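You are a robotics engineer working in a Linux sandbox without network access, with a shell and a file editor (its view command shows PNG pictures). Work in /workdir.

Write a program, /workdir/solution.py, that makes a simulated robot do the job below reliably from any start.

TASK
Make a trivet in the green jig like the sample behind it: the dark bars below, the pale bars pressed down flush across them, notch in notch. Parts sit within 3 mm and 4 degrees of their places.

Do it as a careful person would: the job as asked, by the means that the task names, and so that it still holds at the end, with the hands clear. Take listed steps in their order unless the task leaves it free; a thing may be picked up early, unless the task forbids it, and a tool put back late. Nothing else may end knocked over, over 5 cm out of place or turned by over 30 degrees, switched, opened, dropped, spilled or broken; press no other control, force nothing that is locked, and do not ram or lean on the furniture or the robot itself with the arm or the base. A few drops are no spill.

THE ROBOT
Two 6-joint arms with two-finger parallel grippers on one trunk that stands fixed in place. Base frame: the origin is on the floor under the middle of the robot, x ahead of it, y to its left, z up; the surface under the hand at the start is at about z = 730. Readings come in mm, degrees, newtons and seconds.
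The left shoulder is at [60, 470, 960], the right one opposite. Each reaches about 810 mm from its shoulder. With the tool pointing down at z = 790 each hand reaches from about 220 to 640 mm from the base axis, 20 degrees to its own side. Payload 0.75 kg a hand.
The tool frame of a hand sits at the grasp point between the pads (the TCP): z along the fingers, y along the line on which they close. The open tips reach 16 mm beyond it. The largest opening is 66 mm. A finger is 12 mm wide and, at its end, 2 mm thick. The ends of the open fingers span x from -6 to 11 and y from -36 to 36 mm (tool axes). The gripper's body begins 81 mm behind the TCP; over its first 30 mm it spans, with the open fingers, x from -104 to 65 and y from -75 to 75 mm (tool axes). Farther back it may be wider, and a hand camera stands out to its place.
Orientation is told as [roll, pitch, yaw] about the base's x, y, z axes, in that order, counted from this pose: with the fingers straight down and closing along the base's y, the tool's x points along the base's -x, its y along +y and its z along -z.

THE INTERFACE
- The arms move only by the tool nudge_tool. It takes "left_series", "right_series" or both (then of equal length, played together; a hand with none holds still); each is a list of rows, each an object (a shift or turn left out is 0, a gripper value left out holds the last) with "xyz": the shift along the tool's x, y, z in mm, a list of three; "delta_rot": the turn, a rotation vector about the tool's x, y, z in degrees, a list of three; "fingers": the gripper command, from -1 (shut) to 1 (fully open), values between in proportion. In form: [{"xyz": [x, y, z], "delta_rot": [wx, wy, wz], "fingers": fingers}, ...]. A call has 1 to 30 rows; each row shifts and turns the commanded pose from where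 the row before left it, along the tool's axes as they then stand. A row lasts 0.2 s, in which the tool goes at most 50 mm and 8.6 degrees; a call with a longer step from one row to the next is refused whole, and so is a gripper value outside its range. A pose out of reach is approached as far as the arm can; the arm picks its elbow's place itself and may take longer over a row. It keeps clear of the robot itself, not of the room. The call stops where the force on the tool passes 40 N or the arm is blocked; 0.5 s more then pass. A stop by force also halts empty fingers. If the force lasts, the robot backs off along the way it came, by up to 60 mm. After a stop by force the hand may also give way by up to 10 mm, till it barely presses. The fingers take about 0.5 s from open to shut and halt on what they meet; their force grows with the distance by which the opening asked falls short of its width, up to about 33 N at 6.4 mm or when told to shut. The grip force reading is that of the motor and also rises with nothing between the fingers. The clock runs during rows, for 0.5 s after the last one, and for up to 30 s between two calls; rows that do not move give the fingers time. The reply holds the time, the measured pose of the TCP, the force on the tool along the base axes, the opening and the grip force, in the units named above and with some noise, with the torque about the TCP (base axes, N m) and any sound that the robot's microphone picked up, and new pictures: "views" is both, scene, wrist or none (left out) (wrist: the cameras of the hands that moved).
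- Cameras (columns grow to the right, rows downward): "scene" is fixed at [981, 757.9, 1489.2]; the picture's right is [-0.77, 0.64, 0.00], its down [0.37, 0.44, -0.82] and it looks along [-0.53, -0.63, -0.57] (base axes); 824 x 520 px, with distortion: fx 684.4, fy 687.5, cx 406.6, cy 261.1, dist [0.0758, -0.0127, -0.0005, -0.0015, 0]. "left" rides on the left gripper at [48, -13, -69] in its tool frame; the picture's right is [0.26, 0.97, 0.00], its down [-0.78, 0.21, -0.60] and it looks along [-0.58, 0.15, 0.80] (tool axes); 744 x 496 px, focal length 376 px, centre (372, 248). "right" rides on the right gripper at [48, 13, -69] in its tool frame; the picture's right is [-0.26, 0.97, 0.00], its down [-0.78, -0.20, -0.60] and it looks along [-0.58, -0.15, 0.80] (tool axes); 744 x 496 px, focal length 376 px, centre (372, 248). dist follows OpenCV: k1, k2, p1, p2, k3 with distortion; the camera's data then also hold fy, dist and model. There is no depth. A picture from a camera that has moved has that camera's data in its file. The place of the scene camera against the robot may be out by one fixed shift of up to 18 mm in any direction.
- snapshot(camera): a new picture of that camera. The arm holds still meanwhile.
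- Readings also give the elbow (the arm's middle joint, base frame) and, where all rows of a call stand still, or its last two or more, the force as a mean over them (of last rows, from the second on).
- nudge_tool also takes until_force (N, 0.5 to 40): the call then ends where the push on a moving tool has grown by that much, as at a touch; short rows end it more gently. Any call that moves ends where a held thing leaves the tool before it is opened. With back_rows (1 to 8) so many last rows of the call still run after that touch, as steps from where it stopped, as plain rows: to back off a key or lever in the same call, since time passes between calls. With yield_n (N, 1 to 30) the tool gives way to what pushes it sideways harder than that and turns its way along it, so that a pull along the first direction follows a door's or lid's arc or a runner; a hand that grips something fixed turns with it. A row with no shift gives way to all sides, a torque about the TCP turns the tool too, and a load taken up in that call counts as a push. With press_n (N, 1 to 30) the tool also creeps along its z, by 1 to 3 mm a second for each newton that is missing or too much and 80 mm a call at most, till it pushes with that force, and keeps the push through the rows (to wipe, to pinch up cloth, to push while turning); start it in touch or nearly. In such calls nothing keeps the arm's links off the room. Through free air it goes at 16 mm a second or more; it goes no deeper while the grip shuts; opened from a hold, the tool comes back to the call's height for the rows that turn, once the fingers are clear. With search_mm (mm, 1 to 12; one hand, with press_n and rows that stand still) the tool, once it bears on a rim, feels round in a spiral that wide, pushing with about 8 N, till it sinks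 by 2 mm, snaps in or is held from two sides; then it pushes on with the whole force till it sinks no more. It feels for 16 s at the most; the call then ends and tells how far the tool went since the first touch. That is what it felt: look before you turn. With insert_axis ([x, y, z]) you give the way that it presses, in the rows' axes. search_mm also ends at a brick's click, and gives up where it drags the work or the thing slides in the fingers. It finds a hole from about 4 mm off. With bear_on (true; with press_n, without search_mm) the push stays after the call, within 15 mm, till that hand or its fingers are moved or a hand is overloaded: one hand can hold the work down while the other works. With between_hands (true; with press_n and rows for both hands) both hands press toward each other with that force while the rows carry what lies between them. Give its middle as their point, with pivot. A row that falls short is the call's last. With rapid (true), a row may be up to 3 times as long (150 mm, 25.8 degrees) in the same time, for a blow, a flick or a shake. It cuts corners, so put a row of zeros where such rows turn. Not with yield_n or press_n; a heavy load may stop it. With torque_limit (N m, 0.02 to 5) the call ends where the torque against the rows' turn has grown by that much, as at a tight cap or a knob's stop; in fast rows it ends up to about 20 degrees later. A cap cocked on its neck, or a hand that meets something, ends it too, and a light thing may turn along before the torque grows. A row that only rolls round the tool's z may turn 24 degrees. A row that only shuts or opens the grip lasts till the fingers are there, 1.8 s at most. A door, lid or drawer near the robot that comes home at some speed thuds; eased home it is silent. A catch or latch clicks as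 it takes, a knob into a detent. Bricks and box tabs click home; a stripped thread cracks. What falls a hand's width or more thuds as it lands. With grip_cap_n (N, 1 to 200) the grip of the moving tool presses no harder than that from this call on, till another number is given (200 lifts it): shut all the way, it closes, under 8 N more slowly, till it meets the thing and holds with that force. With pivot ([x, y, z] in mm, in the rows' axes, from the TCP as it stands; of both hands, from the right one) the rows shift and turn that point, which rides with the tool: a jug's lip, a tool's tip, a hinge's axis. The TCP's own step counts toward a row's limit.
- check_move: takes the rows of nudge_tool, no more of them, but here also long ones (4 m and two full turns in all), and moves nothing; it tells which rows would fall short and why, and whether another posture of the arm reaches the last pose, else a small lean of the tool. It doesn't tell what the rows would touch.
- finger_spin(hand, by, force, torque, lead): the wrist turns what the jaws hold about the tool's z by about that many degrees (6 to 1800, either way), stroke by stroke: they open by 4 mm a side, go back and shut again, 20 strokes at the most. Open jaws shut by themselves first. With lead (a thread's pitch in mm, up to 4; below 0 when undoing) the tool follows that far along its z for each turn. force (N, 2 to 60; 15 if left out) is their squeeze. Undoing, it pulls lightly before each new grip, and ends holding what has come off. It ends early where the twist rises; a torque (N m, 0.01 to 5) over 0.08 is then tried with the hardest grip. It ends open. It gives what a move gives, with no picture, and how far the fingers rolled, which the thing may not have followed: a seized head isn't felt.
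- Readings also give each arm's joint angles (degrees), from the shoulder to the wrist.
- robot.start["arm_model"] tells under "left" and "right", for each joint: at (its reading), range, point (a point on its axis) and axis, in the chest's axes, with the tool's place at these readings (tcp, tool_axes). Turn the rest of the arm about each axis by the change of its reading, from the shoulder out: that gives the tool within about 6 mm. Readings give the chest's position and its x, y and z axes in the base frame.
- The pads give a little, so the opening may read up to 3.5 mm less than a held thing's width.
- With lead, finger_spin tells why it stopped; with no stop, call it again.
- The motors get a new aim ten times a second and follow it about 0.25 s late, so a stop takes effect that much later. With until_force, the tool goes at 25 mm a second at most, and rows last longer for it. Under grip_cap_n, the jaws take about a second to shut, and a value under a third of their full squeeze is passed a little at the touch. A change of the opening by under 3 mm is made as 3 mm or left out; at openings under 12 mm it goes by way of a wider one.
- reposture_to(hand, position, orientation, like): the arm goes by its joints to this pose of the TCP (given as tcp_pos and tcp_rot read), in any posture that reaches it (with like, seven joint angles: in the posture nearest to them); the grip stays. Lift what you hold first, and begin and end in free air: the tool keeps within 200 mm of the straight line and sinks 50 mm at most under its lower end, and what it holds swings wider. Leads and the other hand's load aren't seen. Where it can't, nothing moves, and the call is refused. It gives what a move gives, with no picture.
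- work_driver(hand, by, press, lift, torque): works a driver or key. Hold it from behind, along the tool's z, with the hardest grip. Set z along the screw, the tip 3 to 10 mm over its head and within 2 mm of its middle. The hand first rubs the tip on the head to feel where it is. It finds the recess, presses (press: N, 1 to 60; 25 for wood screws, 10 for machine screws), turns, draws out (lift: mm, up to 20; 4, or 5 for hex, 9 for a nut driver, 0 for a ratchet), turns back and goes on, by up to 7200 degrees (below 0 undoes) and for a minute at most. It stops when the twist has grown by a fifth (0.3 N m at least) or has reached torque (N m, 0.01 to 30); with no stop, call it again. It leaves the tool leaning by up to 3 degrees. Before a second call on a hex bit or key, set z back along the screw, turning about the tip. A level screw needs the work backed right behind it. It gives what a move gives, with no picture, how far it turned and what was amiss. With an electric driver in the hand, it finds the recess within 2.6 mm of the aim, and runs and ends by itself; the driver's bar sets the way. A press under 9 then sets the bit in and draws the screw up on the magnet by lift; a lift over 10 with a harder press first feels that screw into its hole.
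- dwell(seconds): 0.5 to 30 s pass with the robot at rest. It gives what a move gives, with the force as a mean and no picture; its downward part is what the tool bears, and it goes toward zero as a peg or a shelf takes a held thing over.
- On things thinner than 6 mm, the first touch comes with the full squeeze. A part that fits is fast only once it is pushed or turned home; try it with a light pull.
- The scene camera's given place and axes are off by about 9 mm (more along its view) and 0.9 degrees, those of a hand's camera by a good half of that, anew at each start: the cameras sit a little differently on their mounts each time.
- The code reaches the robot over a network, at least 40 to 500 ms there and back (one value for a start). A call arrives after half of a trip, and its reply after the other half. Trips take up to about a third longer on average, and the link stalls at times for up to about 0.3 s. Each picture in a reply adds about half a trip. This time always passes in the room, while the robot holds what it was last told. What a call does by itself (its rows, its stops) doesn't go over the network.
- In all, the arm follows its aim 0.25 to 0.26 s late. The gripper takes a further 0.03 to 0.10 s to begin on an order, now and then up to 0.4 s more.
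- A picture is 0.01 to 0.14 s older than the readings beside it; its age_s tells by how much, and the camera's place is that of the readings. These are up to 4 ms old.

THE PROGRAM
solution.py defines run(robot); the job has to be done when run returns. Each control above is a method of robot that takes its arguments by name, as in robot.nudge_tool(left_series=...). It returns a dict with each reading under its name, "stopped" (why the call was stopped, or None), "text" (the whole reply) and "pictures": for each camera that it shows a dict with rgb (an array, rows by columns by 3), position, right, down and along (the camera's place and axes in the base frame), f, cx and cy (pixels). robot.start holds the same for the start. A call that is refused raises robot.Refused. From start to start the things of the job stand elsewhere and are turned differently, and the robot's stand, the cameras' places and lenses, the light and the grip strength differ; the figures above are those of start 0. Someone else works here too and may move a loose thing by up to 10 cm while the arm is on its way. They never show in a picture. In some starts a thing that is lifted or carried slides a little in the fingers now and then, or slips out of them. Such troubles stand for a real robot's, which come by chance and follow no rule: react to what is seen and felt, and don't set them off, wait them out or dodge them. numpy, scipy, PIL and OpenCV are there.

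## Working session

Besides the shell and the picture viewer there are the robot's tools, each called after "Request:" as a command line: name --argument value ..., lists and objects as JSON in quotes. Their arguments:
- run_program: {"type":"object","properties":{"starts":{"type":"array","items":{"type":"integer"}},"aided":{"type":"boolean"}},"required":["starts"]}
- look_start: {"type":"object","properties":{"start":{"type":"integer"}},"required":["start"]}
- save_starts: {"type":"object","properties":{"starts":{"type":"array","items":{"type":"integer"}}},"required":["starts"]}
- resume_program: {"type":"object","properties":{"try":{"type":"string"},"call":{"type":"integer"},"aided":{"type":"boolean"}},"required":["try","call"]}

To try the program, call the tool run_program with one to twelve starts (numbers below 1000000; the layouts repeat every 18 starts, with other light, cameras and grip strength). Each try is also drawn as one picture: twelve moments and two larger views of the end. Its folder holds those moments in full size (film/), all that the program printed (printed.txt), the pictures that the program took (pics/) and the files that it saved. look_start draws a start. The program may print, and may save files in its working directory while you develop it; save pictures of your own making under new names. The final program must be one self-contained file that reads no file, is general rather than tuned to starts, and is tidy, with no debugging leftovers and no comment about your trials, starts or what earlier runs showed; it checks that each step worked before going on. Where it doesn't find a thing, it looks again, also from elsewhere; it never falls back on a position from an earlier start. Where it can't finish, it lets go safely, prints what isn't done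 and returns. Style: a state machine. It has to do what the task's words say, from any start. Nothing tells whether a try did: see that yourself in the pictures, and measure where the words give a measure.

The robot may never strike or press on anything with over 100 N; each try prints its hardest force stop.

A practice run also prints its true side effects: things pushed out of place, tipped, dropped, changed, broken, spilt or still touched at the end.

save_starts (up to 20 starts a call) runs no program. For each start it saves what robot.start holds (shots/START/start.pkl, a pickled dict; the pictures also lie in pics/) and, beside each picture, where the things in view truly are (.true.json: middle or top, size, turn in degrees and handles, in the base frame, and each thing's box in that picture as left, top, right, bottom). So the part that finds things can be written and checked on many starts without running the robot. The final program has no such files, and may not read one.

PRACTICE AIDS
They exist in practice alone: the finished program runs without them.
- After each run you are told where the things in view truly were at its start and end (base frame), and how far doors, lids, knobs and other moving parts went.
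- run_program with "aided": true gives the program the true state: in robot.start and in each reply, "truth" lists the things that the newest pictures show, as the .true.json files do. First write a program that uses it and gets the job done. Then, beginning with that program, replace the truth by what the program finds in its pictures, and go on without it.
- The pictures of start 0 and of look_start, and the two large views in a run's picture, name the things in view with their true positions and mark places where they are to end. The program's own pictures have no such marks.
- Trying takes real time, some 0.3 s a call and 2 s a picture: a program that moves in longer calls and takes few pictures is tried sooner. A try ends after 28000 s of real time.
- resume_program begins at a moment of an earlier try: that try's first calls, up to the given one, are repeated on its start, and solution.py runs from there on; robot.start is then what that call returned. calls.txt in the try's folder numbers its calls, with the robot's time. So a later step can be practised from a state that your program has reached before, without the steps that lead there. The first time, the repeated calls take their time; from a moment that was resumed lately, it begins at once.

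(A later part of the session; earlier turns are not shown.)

```bash
cd /workdir; ls; ls src dev runs; wc -l src/* dev/*; cat src/a_head.py src/b_shapes.py src/c_pictures.py
```

```text
dev
pics
runs
shots
solution.py
src
start0
dev:
ba0.py
ba1.py
ba2.py
ba3.pkl
ba3b.pkl
base0.py
base1.py
bev0.py
cams3.pkl
dbg.py
err0.py
err1.py
err3.pkl
fit0.py
kin0.py
lib.py
mont.py
mount.pkl
t1.py
vis0.py

runs:
002_start0
003_start3

src:
a_head.py
b_shapes.py
c_pictures.py
d_belief.py
e_arm.py
f_world.py
    82 src/a_head.py
    80 src/b_shapes.py
   160 src/c_pictures.py
    77 src/d_belief.py
   222 src/e_arm.py
    94 src/f_world.py
    57 dev/ba0.py
    12 dev/ba1.py
    50 dev/ba2.py
    14 dev/ba3.pkl
    24 dev/ba3b.pkl
    28 dev/base0.py
    35 dev/base1.py
    25 dev/bev0.py
     7 dev/cams3.pkl
     9 dev/dbg.py
    19 dev/err0.py
    22 dev/err1.py
    30 dev/err3.pkl
    63 dev/fit0.py
    34 dev/kin0.py
    19 dev/lib.py
    11 dev/mont.py
    47 dev/mount.pkl
    17 dev/t1.py
   193 dev/vis0.py
  1431 total
"""Builds the cross-lap trivet in the green jig.

Lengths are in mm and angles in radians. Poses are 4 x 4 matrices in the base frame.
"""
import itertools

import cv2
import numpy as np
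from scipy.spatial import ConvexHull
from scipy.spatial.transform import Rotation

DEG = np.pi / 180
SIDES = ("left", "right")
TABLE, GREEN, WHITE, DARK, PALE, BLACK = range(6)
HIDDEN = -1

TABLE_Z = 730.0
PLATE_HALF = np.array([127.7, 111.8])
PLATE_HEIGHT = 12.0
HOLDER_HEIGHT = 8.2
PITCH = 38.0
BAR_WIDTH, BAR_HEIGHT = 14.0, 18.0
NOTCH_WIDTH, NOTCH_CHAMFER = 15.0, 1.5
LANE_LENGTHS = (124.0, 190.0, 218.0, 190.0, 124.0)
FINGERTIP = np.array([3.7, 0.0, 16.0])
FULL_OPENING = 66.0


# ---------------------------------------------------------------- poses

def turn(vector):
    return cv2.Rodrigues(np.asarray(vector, float))[0]


def turn_vector(rotation):
    return Rotation.from_matrix(rotation).as_rotvec()


def pose(rotation=np.eye(3), place=(0, 0, 0)):
    result = np.eye(4)
    result[:3, :3], result[:3, 3] = rotation, place
    return result


def flat_pose(x, y, z, yaw=0.0):
    return pose(turn([0, 0, yaw]), (x, y, z))


def inverse(frame):
    return pose(frame[:3, :3].T, -frame[:3, :3].T @ frame[:3, 3])


def carry(frame, points):
    return np.asarray(points) @ frame[:3, :3].T + frame[:3, 3]


def nudged(frame, twist):
    """The frame shifted by twist[:3] and turned about its own origin by twist[3:]."""
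    return pose(turn(twist[3:]) @ frame[:3, :3], frame[:3, 3] + twist[:3])


def raised(frame, height):
    return pose(frame[:3, :3], frame[:3, 3] + [0, 0, height])


def twist_between(start, end):
    return np.r_[end[:3, 3] - start[:3, 3], turn_vector(end[:3, :3] @ start[:3, :3].T)]


def lever(arm):
    """Matrix that moves the reference point of a twist by `arm`."""
    x, y, z = arm
    result = np.eye(6)
    result[:3, 3:] = [[0, z, -y], [-z, 0, x], [y, -x, 0]]
    return result


def spread(shift, angle):
    """Six standard deviations from those of the shift (mm) and of the turn (degrees)."""
    return np.r_[np.ones(3) * shift, np.ones(3) * angle * DEG]


# ---------------------------------------------------------------- shapes

class Solid:
    """A union of convex pieces of one material, with points sampled along their edges."""

    def __init__(self, material, pieces):
        self.material = material
        self.pieces = []
        samples = []
        for corners in map(np.array, pieces):
            planes = np.unique(ConvexHull(corners).equations.round(5) + 0.0, axis=0)
            self.pieces.append((corners, planes))
            touching = np.abs(corners @ planes[:, :3].T + planes[:, 3]) < 0.01
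            for i, j in itertools.combinations(range(len(corners)), 2):
                faces = planes[touching[i] & touching[j], :3]
                if len(faces) < 2 or material == HIDDEN:
                    continue
                edge = corners[j] - corners[i]
                length = np.linalg.norm(edge)
                count = max(1, int(length))
                rank = np.arange(count)
                points = corners[i] + np.outer((rank + 0.5) / count, edge)
                shared = np.tile(np.r_[edge / length, faces[0], faces[-1]], (count, 1))
                samples.append(np.c_[points, shared, rank - count // 2])
        samples = np.vstack(samples) if samples else np.zeros((0, 13))
        self.points, self.tangents, self.face_a, self.face_b, rank = np.hsplit(samples, [3, 6, 9, 12])
        self.rank = rank[:, 0]


def block(xs, ys, zs):
    return list(itertools.product(xs, ys, zs))


def plate_solid():
    rim = ((0, -PLATE_HEIGHT), (0, -0.8), (0.8, 0))
    return Solid(GREEN, [[(sx * (PLATE_HALF[0] - inset), sy * (PLATE_HALF[1] - inset), z)
                          for sx in (-1, 1) for sy in (-1, 1) for inset, z in rim]])


def holders_solid():
    def wall(thickness):
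        return (0, 0), (thickness, 0), (thickness, HOLDER_HEIGHT), (2, HOLDER_HEIGHT), (0, HOLDER_HEIGHT - 3)

    pieces = []
    for (lane, length), sx in itertools.product(enumerate(LANE_LENGTHS), (-1, 1)):
        y, end = (lane - 2) * PITCH, length / 2 + 0.4
        pieces.append([(sx * (end + u), y + v, z) for u, z in wall(5.2) for v in (-11.5, 11.5)])
        pieces += [[(sx * x, y + sy * (7.3 + u), z) for u, z in wall(4.2) for x in (end - 8, end)]
                   for sy in (-1, 1)]
    return Solid(WHITE, pieces)


def notch_places(length):
    count = 3 if length < 150 else 5
    return (np.arange(count) - count // 2) * PITCH


def bar_solid(material, length):
    """A bar along x, about its middle, with the notches toward +z."""
    faces, top, cut = (-BAR_WIDTH / 2, BAR_WIDTH / 2), BAR_HEIGHT / 2, NOTCH_CHAMFER
    notches = notch_places(length)
    pieces = [block((-length / 2, length / 2), faces, (-top, 0))]
    for a, b in zip(np.r_[-length / 2, notches + NOTCH_WIDTH / 2], np.r_[notches - NOTCH_WIDTH / 2, length / 2]):
        profile = [(a, 0), (b, 0)]
        profile += [(a, top)] if a == -length / 2 else [(a, top - cut), (a + cut, top)]
        profile += [(b, top)] if b == length / 2 else [(b, top - cut), (b - cut, top)]
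        pieces.append([(x, y, z) for x, z in profile for y in faces])
    return Solid(material, pieces)


FINGER = np.array(block((-1.2, 8.7), (0, 1.8), [16]) + block((-21.8, 20.3), (5.7, 27.4), [-42]))
KNUCKLE = np.array([(x, y, z) for x, z in ((16, -33), (29, -42), (33, -60), (-26, -60), (-19, -36))
                    for y in (3, 32)])
FINGER_SOLIDS = {sign: (Solid(BLACK, [FINGER * [1, sign, 1]]), Solid(HIDDEN, [KNUCKLE * [1, sign, 1]]))
                 for sign in (-1, 1)}
PALM_SOLID = Solid(HIDDEN, [block((-55, 65), (-80, 80), (-150, -78)), block((-110, -40), (-35, 35), (-160, -78)),
                            block((-45, 45), (-45, 45), (-240, -78))])
LINK_SOLID = Solid(HIDDEN, [block((-45, 45), (-45, 45), (-45, 350))])


# ---------------------------------------------------------------- pictures

class View:
    """One picture. Image points are kept as x / z and y / z in the camera's frame."""

    def __init__(self, camera, picture):
        self.camera = camera
        self.rgb = picture["rgb"].astype(np.float32)
        self.size = np.array(self.rgb.shape[1::-1])
        self.focal = picture["f"]
        self.scale = np.array([picture["f"], picture.get("fy", picture["f"])])
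        self.centre = np.array([picture["cx"], picture["cy"]]) - 0.5
        self.distortion = picture.get("dist")

    def pixels(self, spots):
        if self.distortion is not None:
            k1, k2, p1, p2, k3 = self.distortion
            x, y = spots[..., 0], spots[..., 1]
            r2 = np.minimum(x * x + y * y, 2.0)
            gain = 1 + r2 * (k1 + r2 * (k2 + r2 * k3))
            spots = np.stack([x * gain + 2 * p1 * x * y + p2 * (r2 + 2 * x * x),
                              y * gain + p1 * (r2 + 2 * y * y) + 2 * p2 * x * y], -1)
        return spots * self.scale + self.centre

    def shows(self, spots, margin=5):
        pixels = self.pixels(spots)
        return ((pixels > margin) & (pixels < self.size - 1 - margin)).all(-1)

    def colours(self, spots):
        pixels = self.pixels(spots).astype(np.float32)
        return cv2.remap(self.rgb, pixels[..., 0], pixels[..., 1], cv2.INTER_LINEAR,
                         borderMode=cv2.BORDER_REPLICATE)


def told_pose(picture):
    axes = np.array([picture["right"], picture["down"], picture["along"]]).T
    return pose(Rotation.from_matrix(axes).as_matrix(), picture["position"])


def above(value, level, softness):
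    return 0.5 + 0.5 * np.tanh((value - level) / (2 * softness))


def likeness(colours):
    """How much each colour looks like each of the materials, from 0 to 1."""
    r, g, b = np.moveaxis(colours + 8, -1, 0)
    red, yellow, light = np.log(r / g), np.log(g / b), g - 8
    green = above(-red, 0.13, 0.03)
    brown = above(red, 0.16, 0.04) * above(-light, -110, 15)
    pale = above(red + yellow, 0.2, 0.04) * above(red, 0.02, 0.02) * above(light, 70, 12)
    grey = (1 - green) * (1 - brown) * (1 - pale)
    dark = np.maximum(brown, 0.7 * above(-light, -25, 5) * (1 - green))
    black = above(-light, -70, 8) * (1 - brown) * above(red, -0.25, 0.04)
    return np.stack([grey * above(light, 45, 8), green, grey * above(light, 90, 15), dark, pale, black], -1)


def cast_rays(spots, things):
    """Material, depth and index of the nearest of `things` (solid, pose in the camera) at each spot."""
    rays = np.c_[spots, np.ones(len(spots))]
    depth, index = np.full(len(spots), 1e9), np.full(len(spots), -1)
    for number, (solid, frame) in enumerate(things):
        for corners, planes in solid.pieces:
            corners = carry(frame, corners)
            if corners[:, 2].max() < 1:
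                continue
            near = np.arange(len(spots))
            if corners[:, 2].min() > 1:
                outline = corners[:, :2] / corners[:, 2:]
                (x0, y0), (x1, y1) = outline.min(0), outline.max(0)
                near = near[(rays[:, 0] > x0) & (rays[:, 0] < x1) & (rays[:, 1] > y0) & (rays[:, 1] < y1)]
                if not len(near):
                    continue
            normals = planes[:, :3] @ frame[:3, :3].T
            slope = normals @ rays[near].T + 1e-12
            crossing = (normals @ frame[:3, 3] - planes[:, 3])[:, None] / slope
            enter = np.where(slope < 0, crossing, -1e9).max(0)
            leave = np.where(slope > 0, crossing, 1e9).min(0)
            hit = (enter < leave) & (enter > 0) & (enter < depth[near])
            depth[near[hit]], index[near[hit]] = enter[hit], number
    materials = np.array([solid.material for solid, _ in things] + [TABLE])
    return materials[index], depth, index


class Outline:
    """The points where the chosen things should show an edge against another material."""

    ALIKE = ((TABLE, WHITE), (DARK, BLACK), (WHITE, PALE))

    def __init__(self, view, things, chosen, spacing=5.0):
        found = np.vstack([self.rim(view, things[number], number, spacing) for number in chosen])
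        points, normals, owner = found[:, :3], found[:, 3:5], found[:, 5].astype(int)
        inner = np.array([solid.material for solid, _ in things])[owner]
        steps = np.array([-2.5, -0.2, 0.2, 2.5])[:, None, None] / view.focal
        probes = points[:, :2] / points[:, 2:] + steps * normals
        material, depth, index = (a.reshape(4, -1) for a in cast_rays(probes.reshape(-1, 2), things))
        outer = material[2]
        keep = ((index[1] == owner) & (material[0] == inner) & (outer != inner) & (material[3] == outer)
                & (outer != HIDDEN) & (depth[2] > 0.99 * points[:, 2] - 0.5))
        for a, b in self.ALIKE:
            keep &= ~((inner == a) & (outer == b) | (inner == b) & (outer == a))
        self.view = view
        self.points, self.normals, self.owner = points[keep], normals[keep], owner[keep]
        self.inner, self.outer = inner[keep], outer[keep]

    @staticmethod
    def rim(view, thing, number, spacing):
        solid, frame = thing
        eye = inverse(frame)[:3, 3] - solid.points
        facing_a, facing_b = (eye * solid.face_a).sum(1), (eye * solid.face_b).sum(1)
        points = carry(frame, solid.points)
        on_rim = (facing_a * facing_b < 0) & (points[:, 2] > 15)
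        points = points[on_rim]
        spots = points[:, :2] / points[:, 2:]

        def in_picture(directions):
            directions = directions[on_rim] @ frame[:3, :3].T
            return (directions[:, :2] - spots * directions[:, 2:]) / points[:, 2:]

        along = in_picture(solid.tangents)
        stretch = np.linalg.norm(along, axis=1) + 1e-9
        normals = along[:, ::-1] * [-1, 1] / stretch[:, None]
        normals *= np.sign((normals * in_picture(solid.face_a + solid.face_b)).sum(1))[:, None]
        stride = np.clip(np.round(spacing / (stretch * view.focal)), 1, 30)
        keep = view.shows(spots) & (solid.rank[on_rim] % stride == 0)
        return np.c_[points, normals, np.full(len(points), number)][keep]

    def sensitivity(self, camera):
        """Pixels that each point moves along its normal per twist about the camera, in base axes."""
        depth = self.points[:, 2:]
        slope = np.c_[self.normals, -(self.normals * self.points[:, :2]).sum(1, keepdims=True) / depth]
        slope = slope / depth * self.view.focal @ camera[:3, :3].T
        return np.c_[slope, np.cross(self.points @ camera[:3, :3].T, slope)]

    def seek(self, reach):
        """Offset in pixels and quality of the best matching edge within `reach` of each point."""
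        count = len(self.points)
        if not count:
            return np.zeros(0), np.zeros(0)
        reach = (np.ones(count) * reach)[:, None]
        widest = int(np.ceil(reach.max()))
        steps = np.arange(-widest - 4.0, widest + 5.0)
        normals = self.normals[:, None] / self.view.focal
        line = (self.points[:, :2] / self.points[:, 2:])[:, None] + steps[:, None] * normals
        sideways = normals[..., ::-1] * [1, -1]
        colours = sum(self.view.colours(line + k * sideways) for k in (-1, 0, 1)) / 3
        rows, like = np.arange(count), likeness(colours)
        inside, outside = like[rows, :, self.inner], like[rows, :, self.outer]
        finger = self.inner == BLACK
        outside[finger] = above(colours[finger, :, 1], 70, 8)
        fitting = (inside[:, 1:-7] + inside[:, 2:-6]) * (outside[:, 6:-2] + outside[:, 7:-1]) / 4
        contrast = np.linalg.norm(colours[:, 4:-2] - colours[:, 2:-4], axis=2)
        before, here, after = contrast[:, :-2], contrast[:, 1:-1], contrast[:, 2:]
        steps = steps[4:-4]
        quality = fitting * (here >= before) * (here >= after) * here / (here + 25) * (np.abs(steps) <= reach)
        best = (quality * np.exp(-0.5 * (steps / (reach + 1)) ** 2)).argmax(1)
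        before, here, after, quality = (a[rows, best] for a in (before, here, after, quality))
        fraction = np.clip(0.5 * (before - after) / np.minimum(before - 2 * here + after, -1e-6), -0.5, 0.5)
        return steps[best] + fraction, np.where(quality > 0.15, quality, 0.0)
```

```bash
cd /workdir; cat src/d_belief.py src/e_arm.py src/f_world.py
```

```text
# ---------------------------------------------------------------- what is believed

class Belief:
    """One Gaussian over the errors of all uncertain quantities."""

    def __init__(self):
        self.quantities = []
        self.covariance = np.zeros((0, 0))

    def add(self, quantity, deviations):
        first = len(self.covariance)
        quantity.slot = slice(first, first + len(deviations))
        self.quantities.append(quantity)
        self.covariance = np.pad(self.covariance, (0, len(deviations)))
        self.loosen(quantity, deviations)
        return quantity

    def loosen(self, quantity, deviations, keep=1.0):
        """Keeps that share of the quantity's present error and adds fresh uncertainty."""
        self.covariance[quantity.slot] *= keep
        self.covariance[:, quantity.slot] *= keep
        self.covariance[quantity.slot, quantity.slot] += np.diag(np.square(deviations))

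    def deviations(self, quantity):
        return np.sqrt(np.abs(np.diag(self.covariance)[quantity.slot]))

    def correct(self, change):
        for quantity in self.quantities:
            quantity.correct(change[quantity.slot])

    def saved(self):
        return self.covariance.copy(), [quantity.value.copy() for quantity in self.quantities]

    def restore(self, saved):
        self.covariance = saved[0].copy()
        for quantity, value in zip(self.quantities, saved[1]):
            quantity.value = value.copy()


class Numbers:
    def __init__(self, count):
        self.value = np.zeros(count)

    def correct(self, change):
        self.value = self.value + change


class Body:
    """An uncertain pose, in the base frame or in the tool frame of the arm that carries it."""

    def __init__(self, value, solids=(), arm=None):
        self.value, self.solids, self.arm = value, solids, arm

    def correct(self, change):
        self.value = nudged(self.value, change)

    @property
    def pose(self):
        return self.arm.tool @ self.value if self.arm else self.value

    def motion(self, point, size):
        """Its twist about `point` per error of the believed quantities."""
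        result = self.arm.motion(point, size) if self.arm else np.zeros((6, size))
        axes = self.arm.tool[:3, :3] if self.arm else np.eye(3)
        result[:, self.slot] += lever(point - self.pose[:3, 3]) @ np.kron(np.eye(2), axes)
        return result


class Bar(Body):
    def __init__(self, material, length):
        super().__init__(np.eye(4), (bar_solid(material, length),))
        self.material, self.length = material, length
        self.known = False
        self.lane = None
        self.name = "%s %d mm bar" % ("dark" if material == DARK else "pale", length)


# ---------------------------------------------------------------- arms

class Chain:
    """The kinematics of one arm, as its readings count."""

    JOINTS = [0, 1, 3, 4, 5, 6]

    def __init__(self, start, side):
        model, chest = start["arm_model"][side], np.array(start["chest position"]).round()
        self.home = np.array(model["at"])[self.JOINTS] * DEG
        self.limits = np.array(model["range"])[self.JOINTS] * DEG
        self.points = np.array(model["point"])[self.JOINTS] + chest
        axes = np.array(model["axis"])[self.JOINTS]
        self.axes = axes / np.linalg.norm(axes, axis=1)[:, None]
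        self.tool = pose(Rotation.from_matrix(np.array(model["tool_axes"]).T).as_matrix(), model["tcp"] + chest)
        self.shoulder = self.points[1]

    def solve(self, joints):
        """The tool's pose, the Jacobian at the TCP and a point on each joint's axis."""
        rotation, shift, axes, points = np.eye(3), np.zeros(3), [], []
        for axis, point, angle in zip(self.axes, self.points, joints - self.home):
            axes.append(rotation @ axis)
            points.append(rotation @ point + shift)
            rotation = rotation @ turn(axis * angle)
            shift = points[-1] - rotation @ point
        tool, axes, points = pose(rotation, shift) @ self.tool, np.array(axes), np.array(points)
        return tool, np.vstack([np.cross(axes, tool[:3, 3] - points).T, axes.T]), points

    def forward(self, joints):
        return self.solve(joints)[0]

    def guess(self, tool):
        """Joint angles near those of the elbow-up posture for this pose; None beyond the arm's length."""
        upper, fore = (np.linalg.norm(self.points[b] - self.points[a]) for a, b in ((1, 2), (2, 4)))

        def angles(wrist):
            x, y, z = wrist - self.shoulder
            span = np.linalg.norm([x, y, z])
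            bend = np.arccos(np.clip((span ** 2 - upper ** 2 - fore ** 2) / (2 * upper * fore), -1, 1))
            return np.array([np.arctan2(y, x) * self.axes[0, 2], np.arccos(z / span) - bend / 2, bend])

        wrist = tool[:3, 3] - np.linalg.norm(self.tool[:3, 3] - self.points[4]) * tool[:3, 2]
        if np.linalg.norm(wrist - self.shoulder) > upper + fore - 1:
            return None
        joints = np.r_[self.home[:3] + angles(wrist) - angles(self.points[4]), 0, np.pi / 2, 0]
        joints[4] = np.pi - joints[1] - joints[2]
        level = self.forward(joints)
        x, y, _ = level[:3, :3].T @ tool[:3, 0]
        joints[5] = np.arctan2(y, x) * np.sign(self.axes[5] @ self.tool[:3, 2])
        return joints

    def backward(self, tool, joints=None):
        """Joint angles for this pose, or None."""
        joints = self.guess(tool) if joints is None else joints
        for _ in range(0 if joints is None else 25):
            now, jacobian, _ = self.solve(joints)
            step = np.linalg.lstsq(jacobian, twist_between(now, tool), rcond=None)[0]
            largest = np.abs(step).max()
            joints = joints + step / max(1.0, largest / 0.3)
            if largest < 1e-5:
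                joints[5] = (joints[5] + np.pi) % (2 * np.pi) - np.pi
                return joints
        return None

    def slack(self, joints):
        """The least angle left to a joint's end, a stretched elbow or a straight wrist."""
        if joints is None:
            return -np.inf
        return min((joints - self.limits[:, 0]).min(), (self.limits[:, 1] - joints).min(),
                   (joints[2] - 20 * DEG) / 2, joints[4] - 12 * DEG)


class Stopped(Exception):
    """A move ended early."""


class Arm:
    """One arm: where its tool truly is, and moves that allow for its soft, sticking joints."""

    WOBBLE = spread(0.7, 0.15)
    LAG = np.array([[-0.15, -1.6, -0.45, -0.25, -0.45, -0.3], [0.15, 0.5, 0.45, 0.25, 0.05, 0.3]]) * DEG
    STIFFNESS = np.array([80, 80, 80, 10, 10, 10]) * 1000.0

    def __init__(self, world, side):
        start, belief = world.robot.start, world.belief
        self.world, self.side = world, side
        self.chain = Chain(start, side)
        self.offsets = belief.add(Numbers(6), np.array([1, 1, 1, 3, 3, 3]) * DEG)
        self.sag = belief.add(Numbers(6), np.array([0, 0.5, 0.7, 0.7, 0.7, 0]) * DEG)
        self.wobble = belief.add(Numbers(6), self.WOBBLE)
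        self.joints = self.chain.home
        self.read(start)
        mount = inverse(self.chain.forward(self.joints)) @ told_pose(start["pictures"][side])
        self.camera = belief.add(Body(mount, arm=self), spread(4.5, 0.4))
        self.aim = self.joints.copy()
        self.lag = self.LAG.copy()

    def read(self, reply):
        before = self.joints
        told = pose(Rotation.from_euler("xyz", reply[self.side + "_tcp_rot"], degrees=True).as_matrix()
                    @ np.diag([-1.0, 1.0, -1.0]), reply[self.side + "_tcp_pos"])
        coarse = np.array(reply[self.side + "_joint angles"])[Chain.JOINTS] * DEG
        fine = self.chain.backward(told, coarse)
        self.joints = fine if fine is not None and np.abs(fine - coarse).max() < DEG else coarse
        self.opening = reply[self.side + "_grip_width"]
        self.force = np.array(reply.get(self.side + "_mean force", reply[self.side + "_contact_force"]))
        keep = 0.97 * np.exp(-np.linalg.norm(self.joints - before) / (30 * DEG))
        self.wobble.value = self.wobble.value * keep
        self.world.belief.loosen(self.wobble, self.WOBBLE * np.sqrt(1 - keep ** 2), keep)
        self.cached = None

    # Where the tool is.

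    def load(self, joints):
        """Each joint's lever to the hand's weight, as a share of half a metre."""
        tool, jacobian, _ = self.chain.solve(joints)
        return -(lever(-110 * tool[:3, 2]) @ jacobian)[2] / 500

    def bent(self, joints):
        return self.offsets.value + self.sag.value * self.load(joints)

    def tool_at(self, joints):
        tool = self.chain.forward(joints + self.bent(joints))
        return nudged(raised(tool, self.world.stand.value[0]), self.wobble.value)

    @property
    def tool(self):
        return self.tool_at(self.joints)

    def joints_for(self, tool):
        """The readings at which the tool truly has this pose, or None."""
        joints = self.chain.backward(raised(nudged(tool, -self.wobble.value), -self.world.stand.value[0]))
        return None if joints is None else joints - self.bent(joints - self.offsets.value)

    def slack(self, tool):
        return self.chain.slack(self.joints_for(tool))

    def motion(self, point, size):
        """The tool's twist about `point` per error of the believed quantities."""
        tool, jacobian, _ = self.chain.solve(self.joints + self.offsets.value)
        result = np.zeros((6, size))
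        result[:, self.offsets.slot] = jacobian
        result[:, self.sag.slot] = jacobian * self.load(self.joints)
        result[:, self.wobble.slot] = np.eye(6)
        result[2, self.world.stand.slot] = 1
        return lever(point - tool[:3, 3]) @ result

    def fingers(self, part):
        return [(FINGER_SOLIDS[sign][part], self.tool @ pose(place=(0, sign * self.opening / 2, 0)))
                for sign in (-1, 1)]

    def bulk(self):
        """Rough shapes of the palm and the links, which hide things from other cameras."""
        points = self.chain.solve(self.joints + self.offsets.value)[2]
        shapes = [(PALM_SOLID, self.tool)]
        for a, b in ((points[1], points[2]), (points[2], points[4])):
            rotation = Rotation.align_vectors([b - a], [[0, 0, 1]])[0].as_matrix()
            shapes.append((LINK_SOLID, pose(rotation, a)))
        return shapes

    # Moves.

    def send(self, path, opening=None, rest=1, **options):
        """Commands the joint angles in `path`, a row each, then `rest` rows that stand still."""
        rows, last = [], self.chain.forward(self.aim)
        for joints in path:
            tool = self.chain.forward(joints)
            step = inverse(last) @ tool
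            rows.append({"xyz": step[:3, 3].tolist(), "delta_rot": (turn_vector(step[:3, :3]) / DEG).tolist()})
            last = tool
        rows += [{"xyz": [0, 0, 0]} for _ in range(rest)]
        if opening is not None:
            rows[0]["fingers"] = float(2 * opening / FULL_OPENING - 1)
        for first in range(0, len(rows), 30):
            reply = self.world.robot.nudge_tool(**{self.side + "_series": rows[first:first + 30]}, **options)
            self.world.read(reply)
            if reply["stopped"] or "out of reach" in reply["text"]:
                self.aim = self.joints.copy()
                raise Stopped(reply["stopped"] or "out of reach")
        if len(path):
            self.aim = path[-1]

    def path_to(self, aim, pace):
        """Rows from the present aim to a new one, of at most `pace` mm, that do not dip between the two."""
        aim = np.clip(aim, self.chain.limits[:, 0] + 0.3 * DEG, self.chain.limits[:, 1] - 0.3 * DEG)
        aim[2] = max(aim[2], 16 * DEG)
        ends = [self.chain.forward(joints) for joints in (self.aim, aim)]
        count = int(max(np.linalg.norm(ends[1][:3, 3] - ends[0][:3, 3]) * 1.15 / pace,
                        np.abs(aim - self.aim).sum() / (7 * DEG), 0.01) + 0.999)
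        path = []
        for share in np.arange(1, count + 1) / count:
            joints = self.aim + share * (aim - self.aim)
            tool, jacobian, _ = self.chain.solve(joints)
            dip = (1 - share) * ends[0][2, 3] + share * ends[1][2, 3] - tool[2, 3]
            joints[1] += max(dip, 0) / jacobian[2, 1]
            path.append(joints)
        return path

    def drive(self, joints, still=None, pace=30, learn=True, **options):
        """One move to these readings. Joints marked `still` are left at rest within their friction."""
        still = np.zeros(6, bool) if still is None else still
        forward, start = (joints > self.joints).astype(int), self.joints
        lag = self.lag[forward, range(6)]
        self.send(self.path_to(np.where(still, start + self.lag.mean(0), joints + lag), pace), **options)
        if learn:
            miss = np.where(still, 0, self.aim - self.joints - lag)
            slid = np.abs(self.joints - start) > 0.12 * DEG
            self.lag[forward, range(6)] += np.where(slid, 0.5, 0.7) * miss
            self.lag[1 - forward, range(6)] += np.where(slid, 0.2, 0.0) * miss
            half = np.clip(np.diff(self.lag, axis=0), 0.5 * np.diff(self.LAG, axis=0), 3 * DEG) / 2
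            self.lag = self.lag.mean(0) + half * [[-1], [1]]

    def move(self, tool, **options):
        joints = self.joints_for(tool)
        if joints is None:
            raise Stopped("out of reach")
        self.drive(joints, **options)

    def grip(self, opening, **options):
        self.send([], opening=opening, rest=3, **options)


# ---------------------------------------------------------------- the world as seen

class World:
    """The arms, cameras, jig and bars, kept up to date by matching their outlines to pictures."""

    def __init__(self, robot):
        self.robot = robot
        self.belief = Belief()
        self.stand = self.belief.add(Numbers(1), [5.0])
        self.arms = {side: Arm(self, side) for side in SIDES}
        self.cameras = {side: arm.camera for side, arm in self.arms.items()}
        self.cameras["scene"] = self.belief.add(Body(told_pose(robot.start["pictures"]["scene"])), spread(13, 0.7))
        self.jig = self.belief.add(Body(np.eye(4), (plate_solid(), holders_solid())), np.zeros(6))
        self.bars = [self.belief.add(Bar(material, length), np.zeros(6))
                     for material in (DARK, PALE) for length in LANE_LENGTHS]

    def read(self, reply):
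        for arm in self.arms.values():
            arm.read(reply)

    def snap(self, camera):
        reply = self.robot.snapshot(camera=camera)
        if "left_tcp_pos" in reply:
            self.read(reply)
        return View(camera, reply["pictures"][camera])

    def put(self, body, frame, deviations, arm=None):
        """Forgets where a body was and takes it to be about at `frame`."""
        body.value, body.arm, body.known = frame, arm, True
        self.belief.loosen(body, deviations, keep=0.0)

    def things(self, camera):
        """Everything known as (solid, pose in the camera), and what carries each of them."""
        listed = [(solid, body.pose, body) for body in [self.jig] + [bar for bar in self.bars if bar.known]
                  for solid in body.solids]
        for side, arm in self.arms.items():
            listed += [(solid, frame, arm if side == camera else None) for solid, frame in arm.fingers(0)]
            listed += [(solid, frame, None) for solid, frame in arm.fingers(1) + arm.bulk() * (side != camera)]
        eye = inverse(self.cameras[camera].pose)
        return [(solid, eye @ frame) for solid, frame, _ in listed], [owner for _, _, owner in listed]

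    def outline(self, view, owners=None, materials=None):
        """The expected outline of these owners, each point's owner and its pixels per believed error."""
        things, carriers = self.things(view.camera)
        chosen = [number for number, carrier in enumerate(carriers)
                  if carrier is not None and (owners is None or carrier in owners)
                  and (materials is None or things[number][0].material in materials)]
        outline = Outline(view, things, chosen or [0])
        camera, size = self.cameras[view.camera], len(self.belief.covariance)
        frame = camera.pose
        own, local = camera.motion(frame[:3, 3], size), outline.sensitivity(frame)
        jacobian = np.zeros((len(local), size))
        for number in np.unique(outline.owner):
            rows = outline.owner == number
            jacobian[rows] = local[rows] @ (carriers[number].motion(frame[:3, 3], size) - own)
        return outline, np.array(carriers, object)[outline.owner], jacobian

    def absorb(self, views, owners=None, materials=None, widest=30):
        """Corrects the belief by these pictures, with an edge search that narrows from pass to pass."""
        prior = self.belief.covariance
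        unit = np.eye(len(prior))
        total, doubt, limit = np.zeros(len(prior)), prior, widest
        for _ in range(9):
            parts = []
            for view in views:
                outline, _, jacobian = self.outline(view, owners, materials)
                reach = np.clip(3 * np.sqrt(np.abs((jacobian @ doubt * jacobian).sum(1))), 3, max(limit, 3))
                parts.append((jacobian, reach, *outline.seek(reach)))
            jacobian, reach, offset, quality = (np.concatenate(part) for part in zip(*parts))
            if not quality.any():
                return
            change = np.zeros(len(prior))
            for tightness in 0.75 ** np.arange(6):
                scale = np.maximum(0.6, reach / 3 * tightness)
                weight = quality / (1 + ((offset - jacobian @ change) / scale) ** 2) / (2 * scale) ** 2
                information = jacobian.T @ (jacobian * weight[:, None])
                posterior = np.linalg.solve(unit + prior @ information, prior)
                change = posterior @ (jacobian.T @ (weight * (offset + jacobian @ total))) - total
            self.belief.correct(change)
            total += change
            if reach.max() <= 3 and np.abs(jacobian @ change).max() < 0.7:
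                break
            limit = 0.65 * reach.max()
        self.belief.covariance = (posterior + posterior.T) / 2

    def support(self, view, owners=None):
        """For each owner in view: how many of its outline's points meet an edge, and how many it has."""
        outline, carriers, _ = self.outline(view, owners)
        offset, quality = outline.seek(3)
        met = (quality > 0) & (np.abs(offset) < 1.3)
        return {owner: (int(met[carriers == owner].sum()), int((carriers == owner).sum()))
                for owner in set(carriers)}
```

```bash
cd /workdir; cat dev/lib.py dev/dbg.py dev/t1.py dev/mont.py; cat solution.py
```

```text
import glob,pickle,json,sys,time
sys.path.insert(0,'/workdir/dev')
for _f in sorted(glob.glob('/workdir/src/[a-z]_*.py')): exec(compile(open(_f).read(),_f,'exec'),globals())
exec(open('/workdir/dev/dbg.py').read(),globals())
from mont import mont
np.set_printoptions(suppress=True,linewidth=200,precision=2)
JIGS=[(420,-90),(470,-90),(520,60),(470,-40),(420,-140),(470,-140),(470,-40),(470,-40),(420,10),(470,-90),(420,10),(520,-40),(520,-40),(420,10),(470,-40),(470,-40),(520,-40),(520,10)]
class Fake:
    def __init__(s,start): s.start=start
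def load_start(s): return pickle.load(open(f'/workdir/shots/{s}/start.pkl','rb'))
def truth_bars(s):
    t=json.load(open(f'/workdir/shots/{s}/pics/000_scene.true.json'))['things']
    return [th for th in t if 'bar' in th['name']]
ORDER=[2,1,3,0,4,7,6,8,5,9]
def put_truth(w,s,sig=2):
    for i,th in zip(ORDER,truth_bars(s)):
        T=flat_pose(*th['centre'],th['yaw']*DEG)
        if i>=5: T=T@pose(turn([np.pi,0,0]))
        w.put(w.bars[i],T,np.array([sig,sig,0,0,0,sig*DEG]))
def draw(w,view,scale=1):
    im=cv2.resize(view.rgb[:,:,::-1].astype(np.uint8),None,fx=scale,fy=scale,interpolation=cv2.INTER_CUBIC)
    o,c,_=w.outline(view); off,q=o.seek(3)
    uv=(view.pixels(o.points[:,:2]/o.points[:,2:])+0.5)*scale-0.5
    for p,d,c in zip(uv,off,q):
        cv2.circle(im,tuple(int(x) for x in p*16),14,(255,0,255) if c==0 else (0,255,0) if abs(d)<1.3 else (0,0,255),-1,cv2.LINE_AA,4)
    return im
def nm(o): return getattr(o,'name',None) and o.name[0]+o.name[5:8] or getattr(o,'side','jig')
def sup(w,view): return ' '.join(f'{nm(o)}:{a}/{b}' for o,(a,b) in sorted(w.support(view).items(),key=lambda t:nm(t[0])))
from lib import *
L=pickle.load(open('runs/003_start3/log.pkl','rb')); w=World(Fake(L[0]['rep']))
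w.put(w.jig,flat_pose(475,-35,742),np.array([20,20,0,0,0,2*DEG]))
sc=[e for e in L if e['tag']=='scene'][0]['rep']; print(sc.keys())
v=View('scene',L[0]['rep']['pictures']['scene'])
w.absorb([v],[w.jig],[GREEN],40); w.absorb([v],[w.jig]); print(sup(w,v),w.jig.pose[:3,3])
first=set()
for e in L:
    if e['tag']!='cal': continue
    t=time.time(); s=e['side']; a=w.arms[s]; w.read(e['rep']); v=View(s,e['rep']['pictures'][s]); T0=a.camera.pose
    if s not in first:
        first.add(s); w.absorb([v],[a],None,50); w.absorb([v],[w.jig],[GREEN],80)
    w.absorb([v]); d=twist_between(T0,a.camera.pose)
    print(s,sup(w,v),d[:3],d[3:]/DEG,w.jig.pose[:3,3],round(time.time()-t,2))
    if len(first)==1 and e is L[6+2]: 
        put_truth(w,3,8)
for a in w.arms.values(): print(a.offsets.value/DEG,a.sag.value/DEG,a.camera.value[:3,3],w.stand.value)
import sys,cv2,numpy as np
def mont(out,files,cols=2,scale=1.0):
    ims=[cv2.imread(f) if isinstance(f,str) else f for f in files]
    h=max(i.shape[0] for i in ims); w=max(i.shape[1] for i in ims)
    ims=[cv2.copyMakeBorder(i,0,h-i.shape[0],0,w-i.shape[1],cv2.BORDER_CONSTANT) for i in ims]
    while len(ims)%cols: ims.append(np.zeros_like(ims[0]))
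    g=np.vstack([np.hstack(ims[i:i+cols]) for i in range(0,len(ims),cols)])
    if scale!=1: g=cv2.resize(g,None,fx=scale,fy=scale,interpolation=cv2.INTER_AREA if scale<1 else cv2.INTER_CUBIC)
    cv2.imwrite(out,g)
if __name__=='__main__':
    mont(sys.argv[1],sys.argv[4:],int(sys.argv[2]),float(sys.argv[3]))
import numpy as np
from scipy.spatial.transform import Rotation as Rot
R0=np.diag([-1.,1,-1])
def rot_of(rpy): return Rot.from_euler('xyz',rpy,degrees=True).as_matrix()@R0
J=[0,1,3,4,5,6]
def rod(v):
    import cv2
    return cv2.Rodrigues(np.asarray(v,float))[0]
class Kin:
    def __init__(s,start,side):
        m=start['arm_model'][side]
        s.at=np.radians(np.array(m['at'])[J]); s.rng=np.radians(np.array(m['range'])[J])
        o=np.array([0,0,960.])
        s.pt=np.array(m['point'])[J]+o; s.ax=np.array(m['axis'])[J]; s.ax/=np.linalg.norm(s.ax,axis=1)[:,None]
        s.tcp=np.array(m['tcp'])+o; s.R=Rot.from_matrix(np.array(m['tool_axes']).T).as_matrix()
    def fk(s,q,jac=False):
        R=np.eye(3);t=np.zeros(3);A=[];P=[]
        for i in range(6):
            A.append(R@s.ax[i]);P.append(R@s.pt[i]+t)
            Ri=rod(s.ax[i]*(q[i]-s.at[i]))
            t=t+R@(s.pt[i]-Ri@s.pt[i]);R=R@Ri
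        p=R@s.tcp+t
        if jac:
            A=np.array(A);P=np.array(P)
            return p,R@s.R,np.vstack([np.cross(A,p-P).T,A.T])
        return p,R@s.R
    def ik(s,p,R,q):
        q=q.copy()
        for _ in range(30):
            p1,R1,Jm=s.fk(q,True)
            e=np.r_[p-p1,Rot.from_matrix(R@R1.T).as_rotvec()]
            dq=np.linalg.solve(Jm,e); q+=dq*min(1,0.3/max(abs(dq).max(),1e-9))
            if abs(dq).max()<1e-7: break
        return q
import pickle
LOG=[]
def dump(): pickle.dump(LOG,open('log.pkl','wb'))
class Arm:
    def __init__(s,robot,side):
        s.r=robot; s.side=side; s.last=robot.start; s.k=Kin(robot.start,side)
        s.p=np.array(robot.start[side+'_tcp_pos']); s.R=rot_of(robot.start[side+'_tcp_rot'])
        s.q=s.k.ik(s.p,s.R,s.k.at); s.f=1
    def meas(s): return np.array(s.last[s.side+'_tcp_pos']), rot_of(s.last[s.side+'_tcp_rot'])
    def qm(s):
        return s.k.ik(*s.meas(),np.radians(np.array(s.last[s.side+'_joint angles'])[J]))
    def ok(s,p,R,m=3):
        try: q=s.k.ik(np.array(p,float),R,s.q)
        except Exception: return False
        p1,R1=s.k.fk(q)
        return np.linalg.norm(p1-p)<0.1 and (q>s.k.rng[:,0]+np.radians(m)).all() and (q<s.k.rng[:,1]-np.radians(m)).all() and q[2]>np.radians(20) and q[4]>0.3
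    def goq(s,q,**kw):
        return s.go(*s.k.fk(q),**kw)
    def go(s,p,R,step=30,astep=7,hold=2,fingers=None,views='none',tag='',n=1,**kw):
        p=np.array(p,float)
        rv=Rot.from_matrix(s.R.T@R).as_rotvec()
        n=max(n,int(np.ceil(np.linalg.norm(p-s.p)/step)),int(np.ceil(np.degrees(np.linalg.norm(rv))/astep)))
        rows=[];Rc=s.R.copy()
        for i in range(n):
            row={'xyz':(Rc.T@(p-s.p)/n).tolist(),'delta_rot':np.degrees(rv/n).tolist()}
            if fingers is not None: row['fingers']=fingers
            rows.append(row); Rc=Rc@Rot.from_rotvec(rv/n).as_matrix()
        rows+=[{'xyz':[0,0,0]}]*hold
        s.last=s.r.nudge_tool(**{s.side+'_series':rows},views=views,**kw)
        s.p=p;s.R=R; q0=s.q; s.q=s.k.ik(p,R,s.q)
        mp,mR=s.meas()
        LOG.append(dict(tag=tag,side=s.side,p=p,R=R,q=s.q,q0=q0,qm=s.qm(),rep=s.last))
        extra=[l for l in s.last['text'].split('\n') if ':' not in l or 'reach' in l or 'sound' in l]
        print(tag,s.side[0],s.last['clock'],p.round(0),'err',(mp-p).round(1),'dq',np.degrees(s.qm()-s.q).round(2),'F',s.last[s.side+'_contact_force'],'w',s.last[s.side+'_grip_width'],s.last['stopped'],extra)
        return s.last
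def run(robot):
    LOG.append(dict(tag='start',rep=robot.start))
    rng=np.random.default_rng(1)
    A={s:Arm(robot,s) for s in ('left','right')}
    park={'left':[250,450,980],'right':[250,-450,980]}
    for s in A: A[s].go(park[s],rot_of([0,0,0]))
    keep=robot.snapshot(camera='scene'); LOG.append(dict(tag='scene',rep=keep))
    for s,sg in (('right',-1),('left',1)):
        a=A[s]; n=0
        while n<22:
            tgt=np.array([470,-40,738.])+rng.uniform(-1,1,3)*[60,60,0]
            if n>=14: tgt=np.array([rng.uniform(330,560),sg*rng.uniform(150,260),738.])
            R=rot_of([0,0,rng.uniform(-80,80)-sg*20])@Rot.from_rotvec(np.radians([rng.uniform(-15,15),rng.uniform(-30,30),0])).as_matrix()
            if R[2,2]>-0.75: continue
            look=R@np.array([-0.58,0.15*sg,0.8]); 
            if look[2]>-0.5: continue
            cam=tgt-look*rng.uniform(170,300); p=cam-R@np.array([48,-13*sg,-69])
            if p[2]<810 or p[0]<250 or not a.ok(p,R) or not all(a.ok(a.p+(p-a.p)*t,a.R@Rot.from_rotvec(t*Rot.from_matrix(a.R.T@R).as_rotvec()).as_matrix()) for t in (.25,.5,.75)): continue
            if np.linalg.norm(Rot.from_matrix(a.R.T@R).as_rotvec())>2.5: continue
            a.go(p,R,views='wrist',tag='cal',fingers=[1,0,1,-0.5,1,-1][n%6]); n+=1
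        a.go([400,sg*100,850],rot_of([0,0,0]),fingers=1)
        for j in range(6):
            for d in [3]+[-0.4]*7+[0.4]*3:
                q=a.q.copy(); q[j]+=np.radians(d); a.goq(q,tag=f'j{j}')
        a.go(park[s],rot_of([0,0,0]))
    dump()
```

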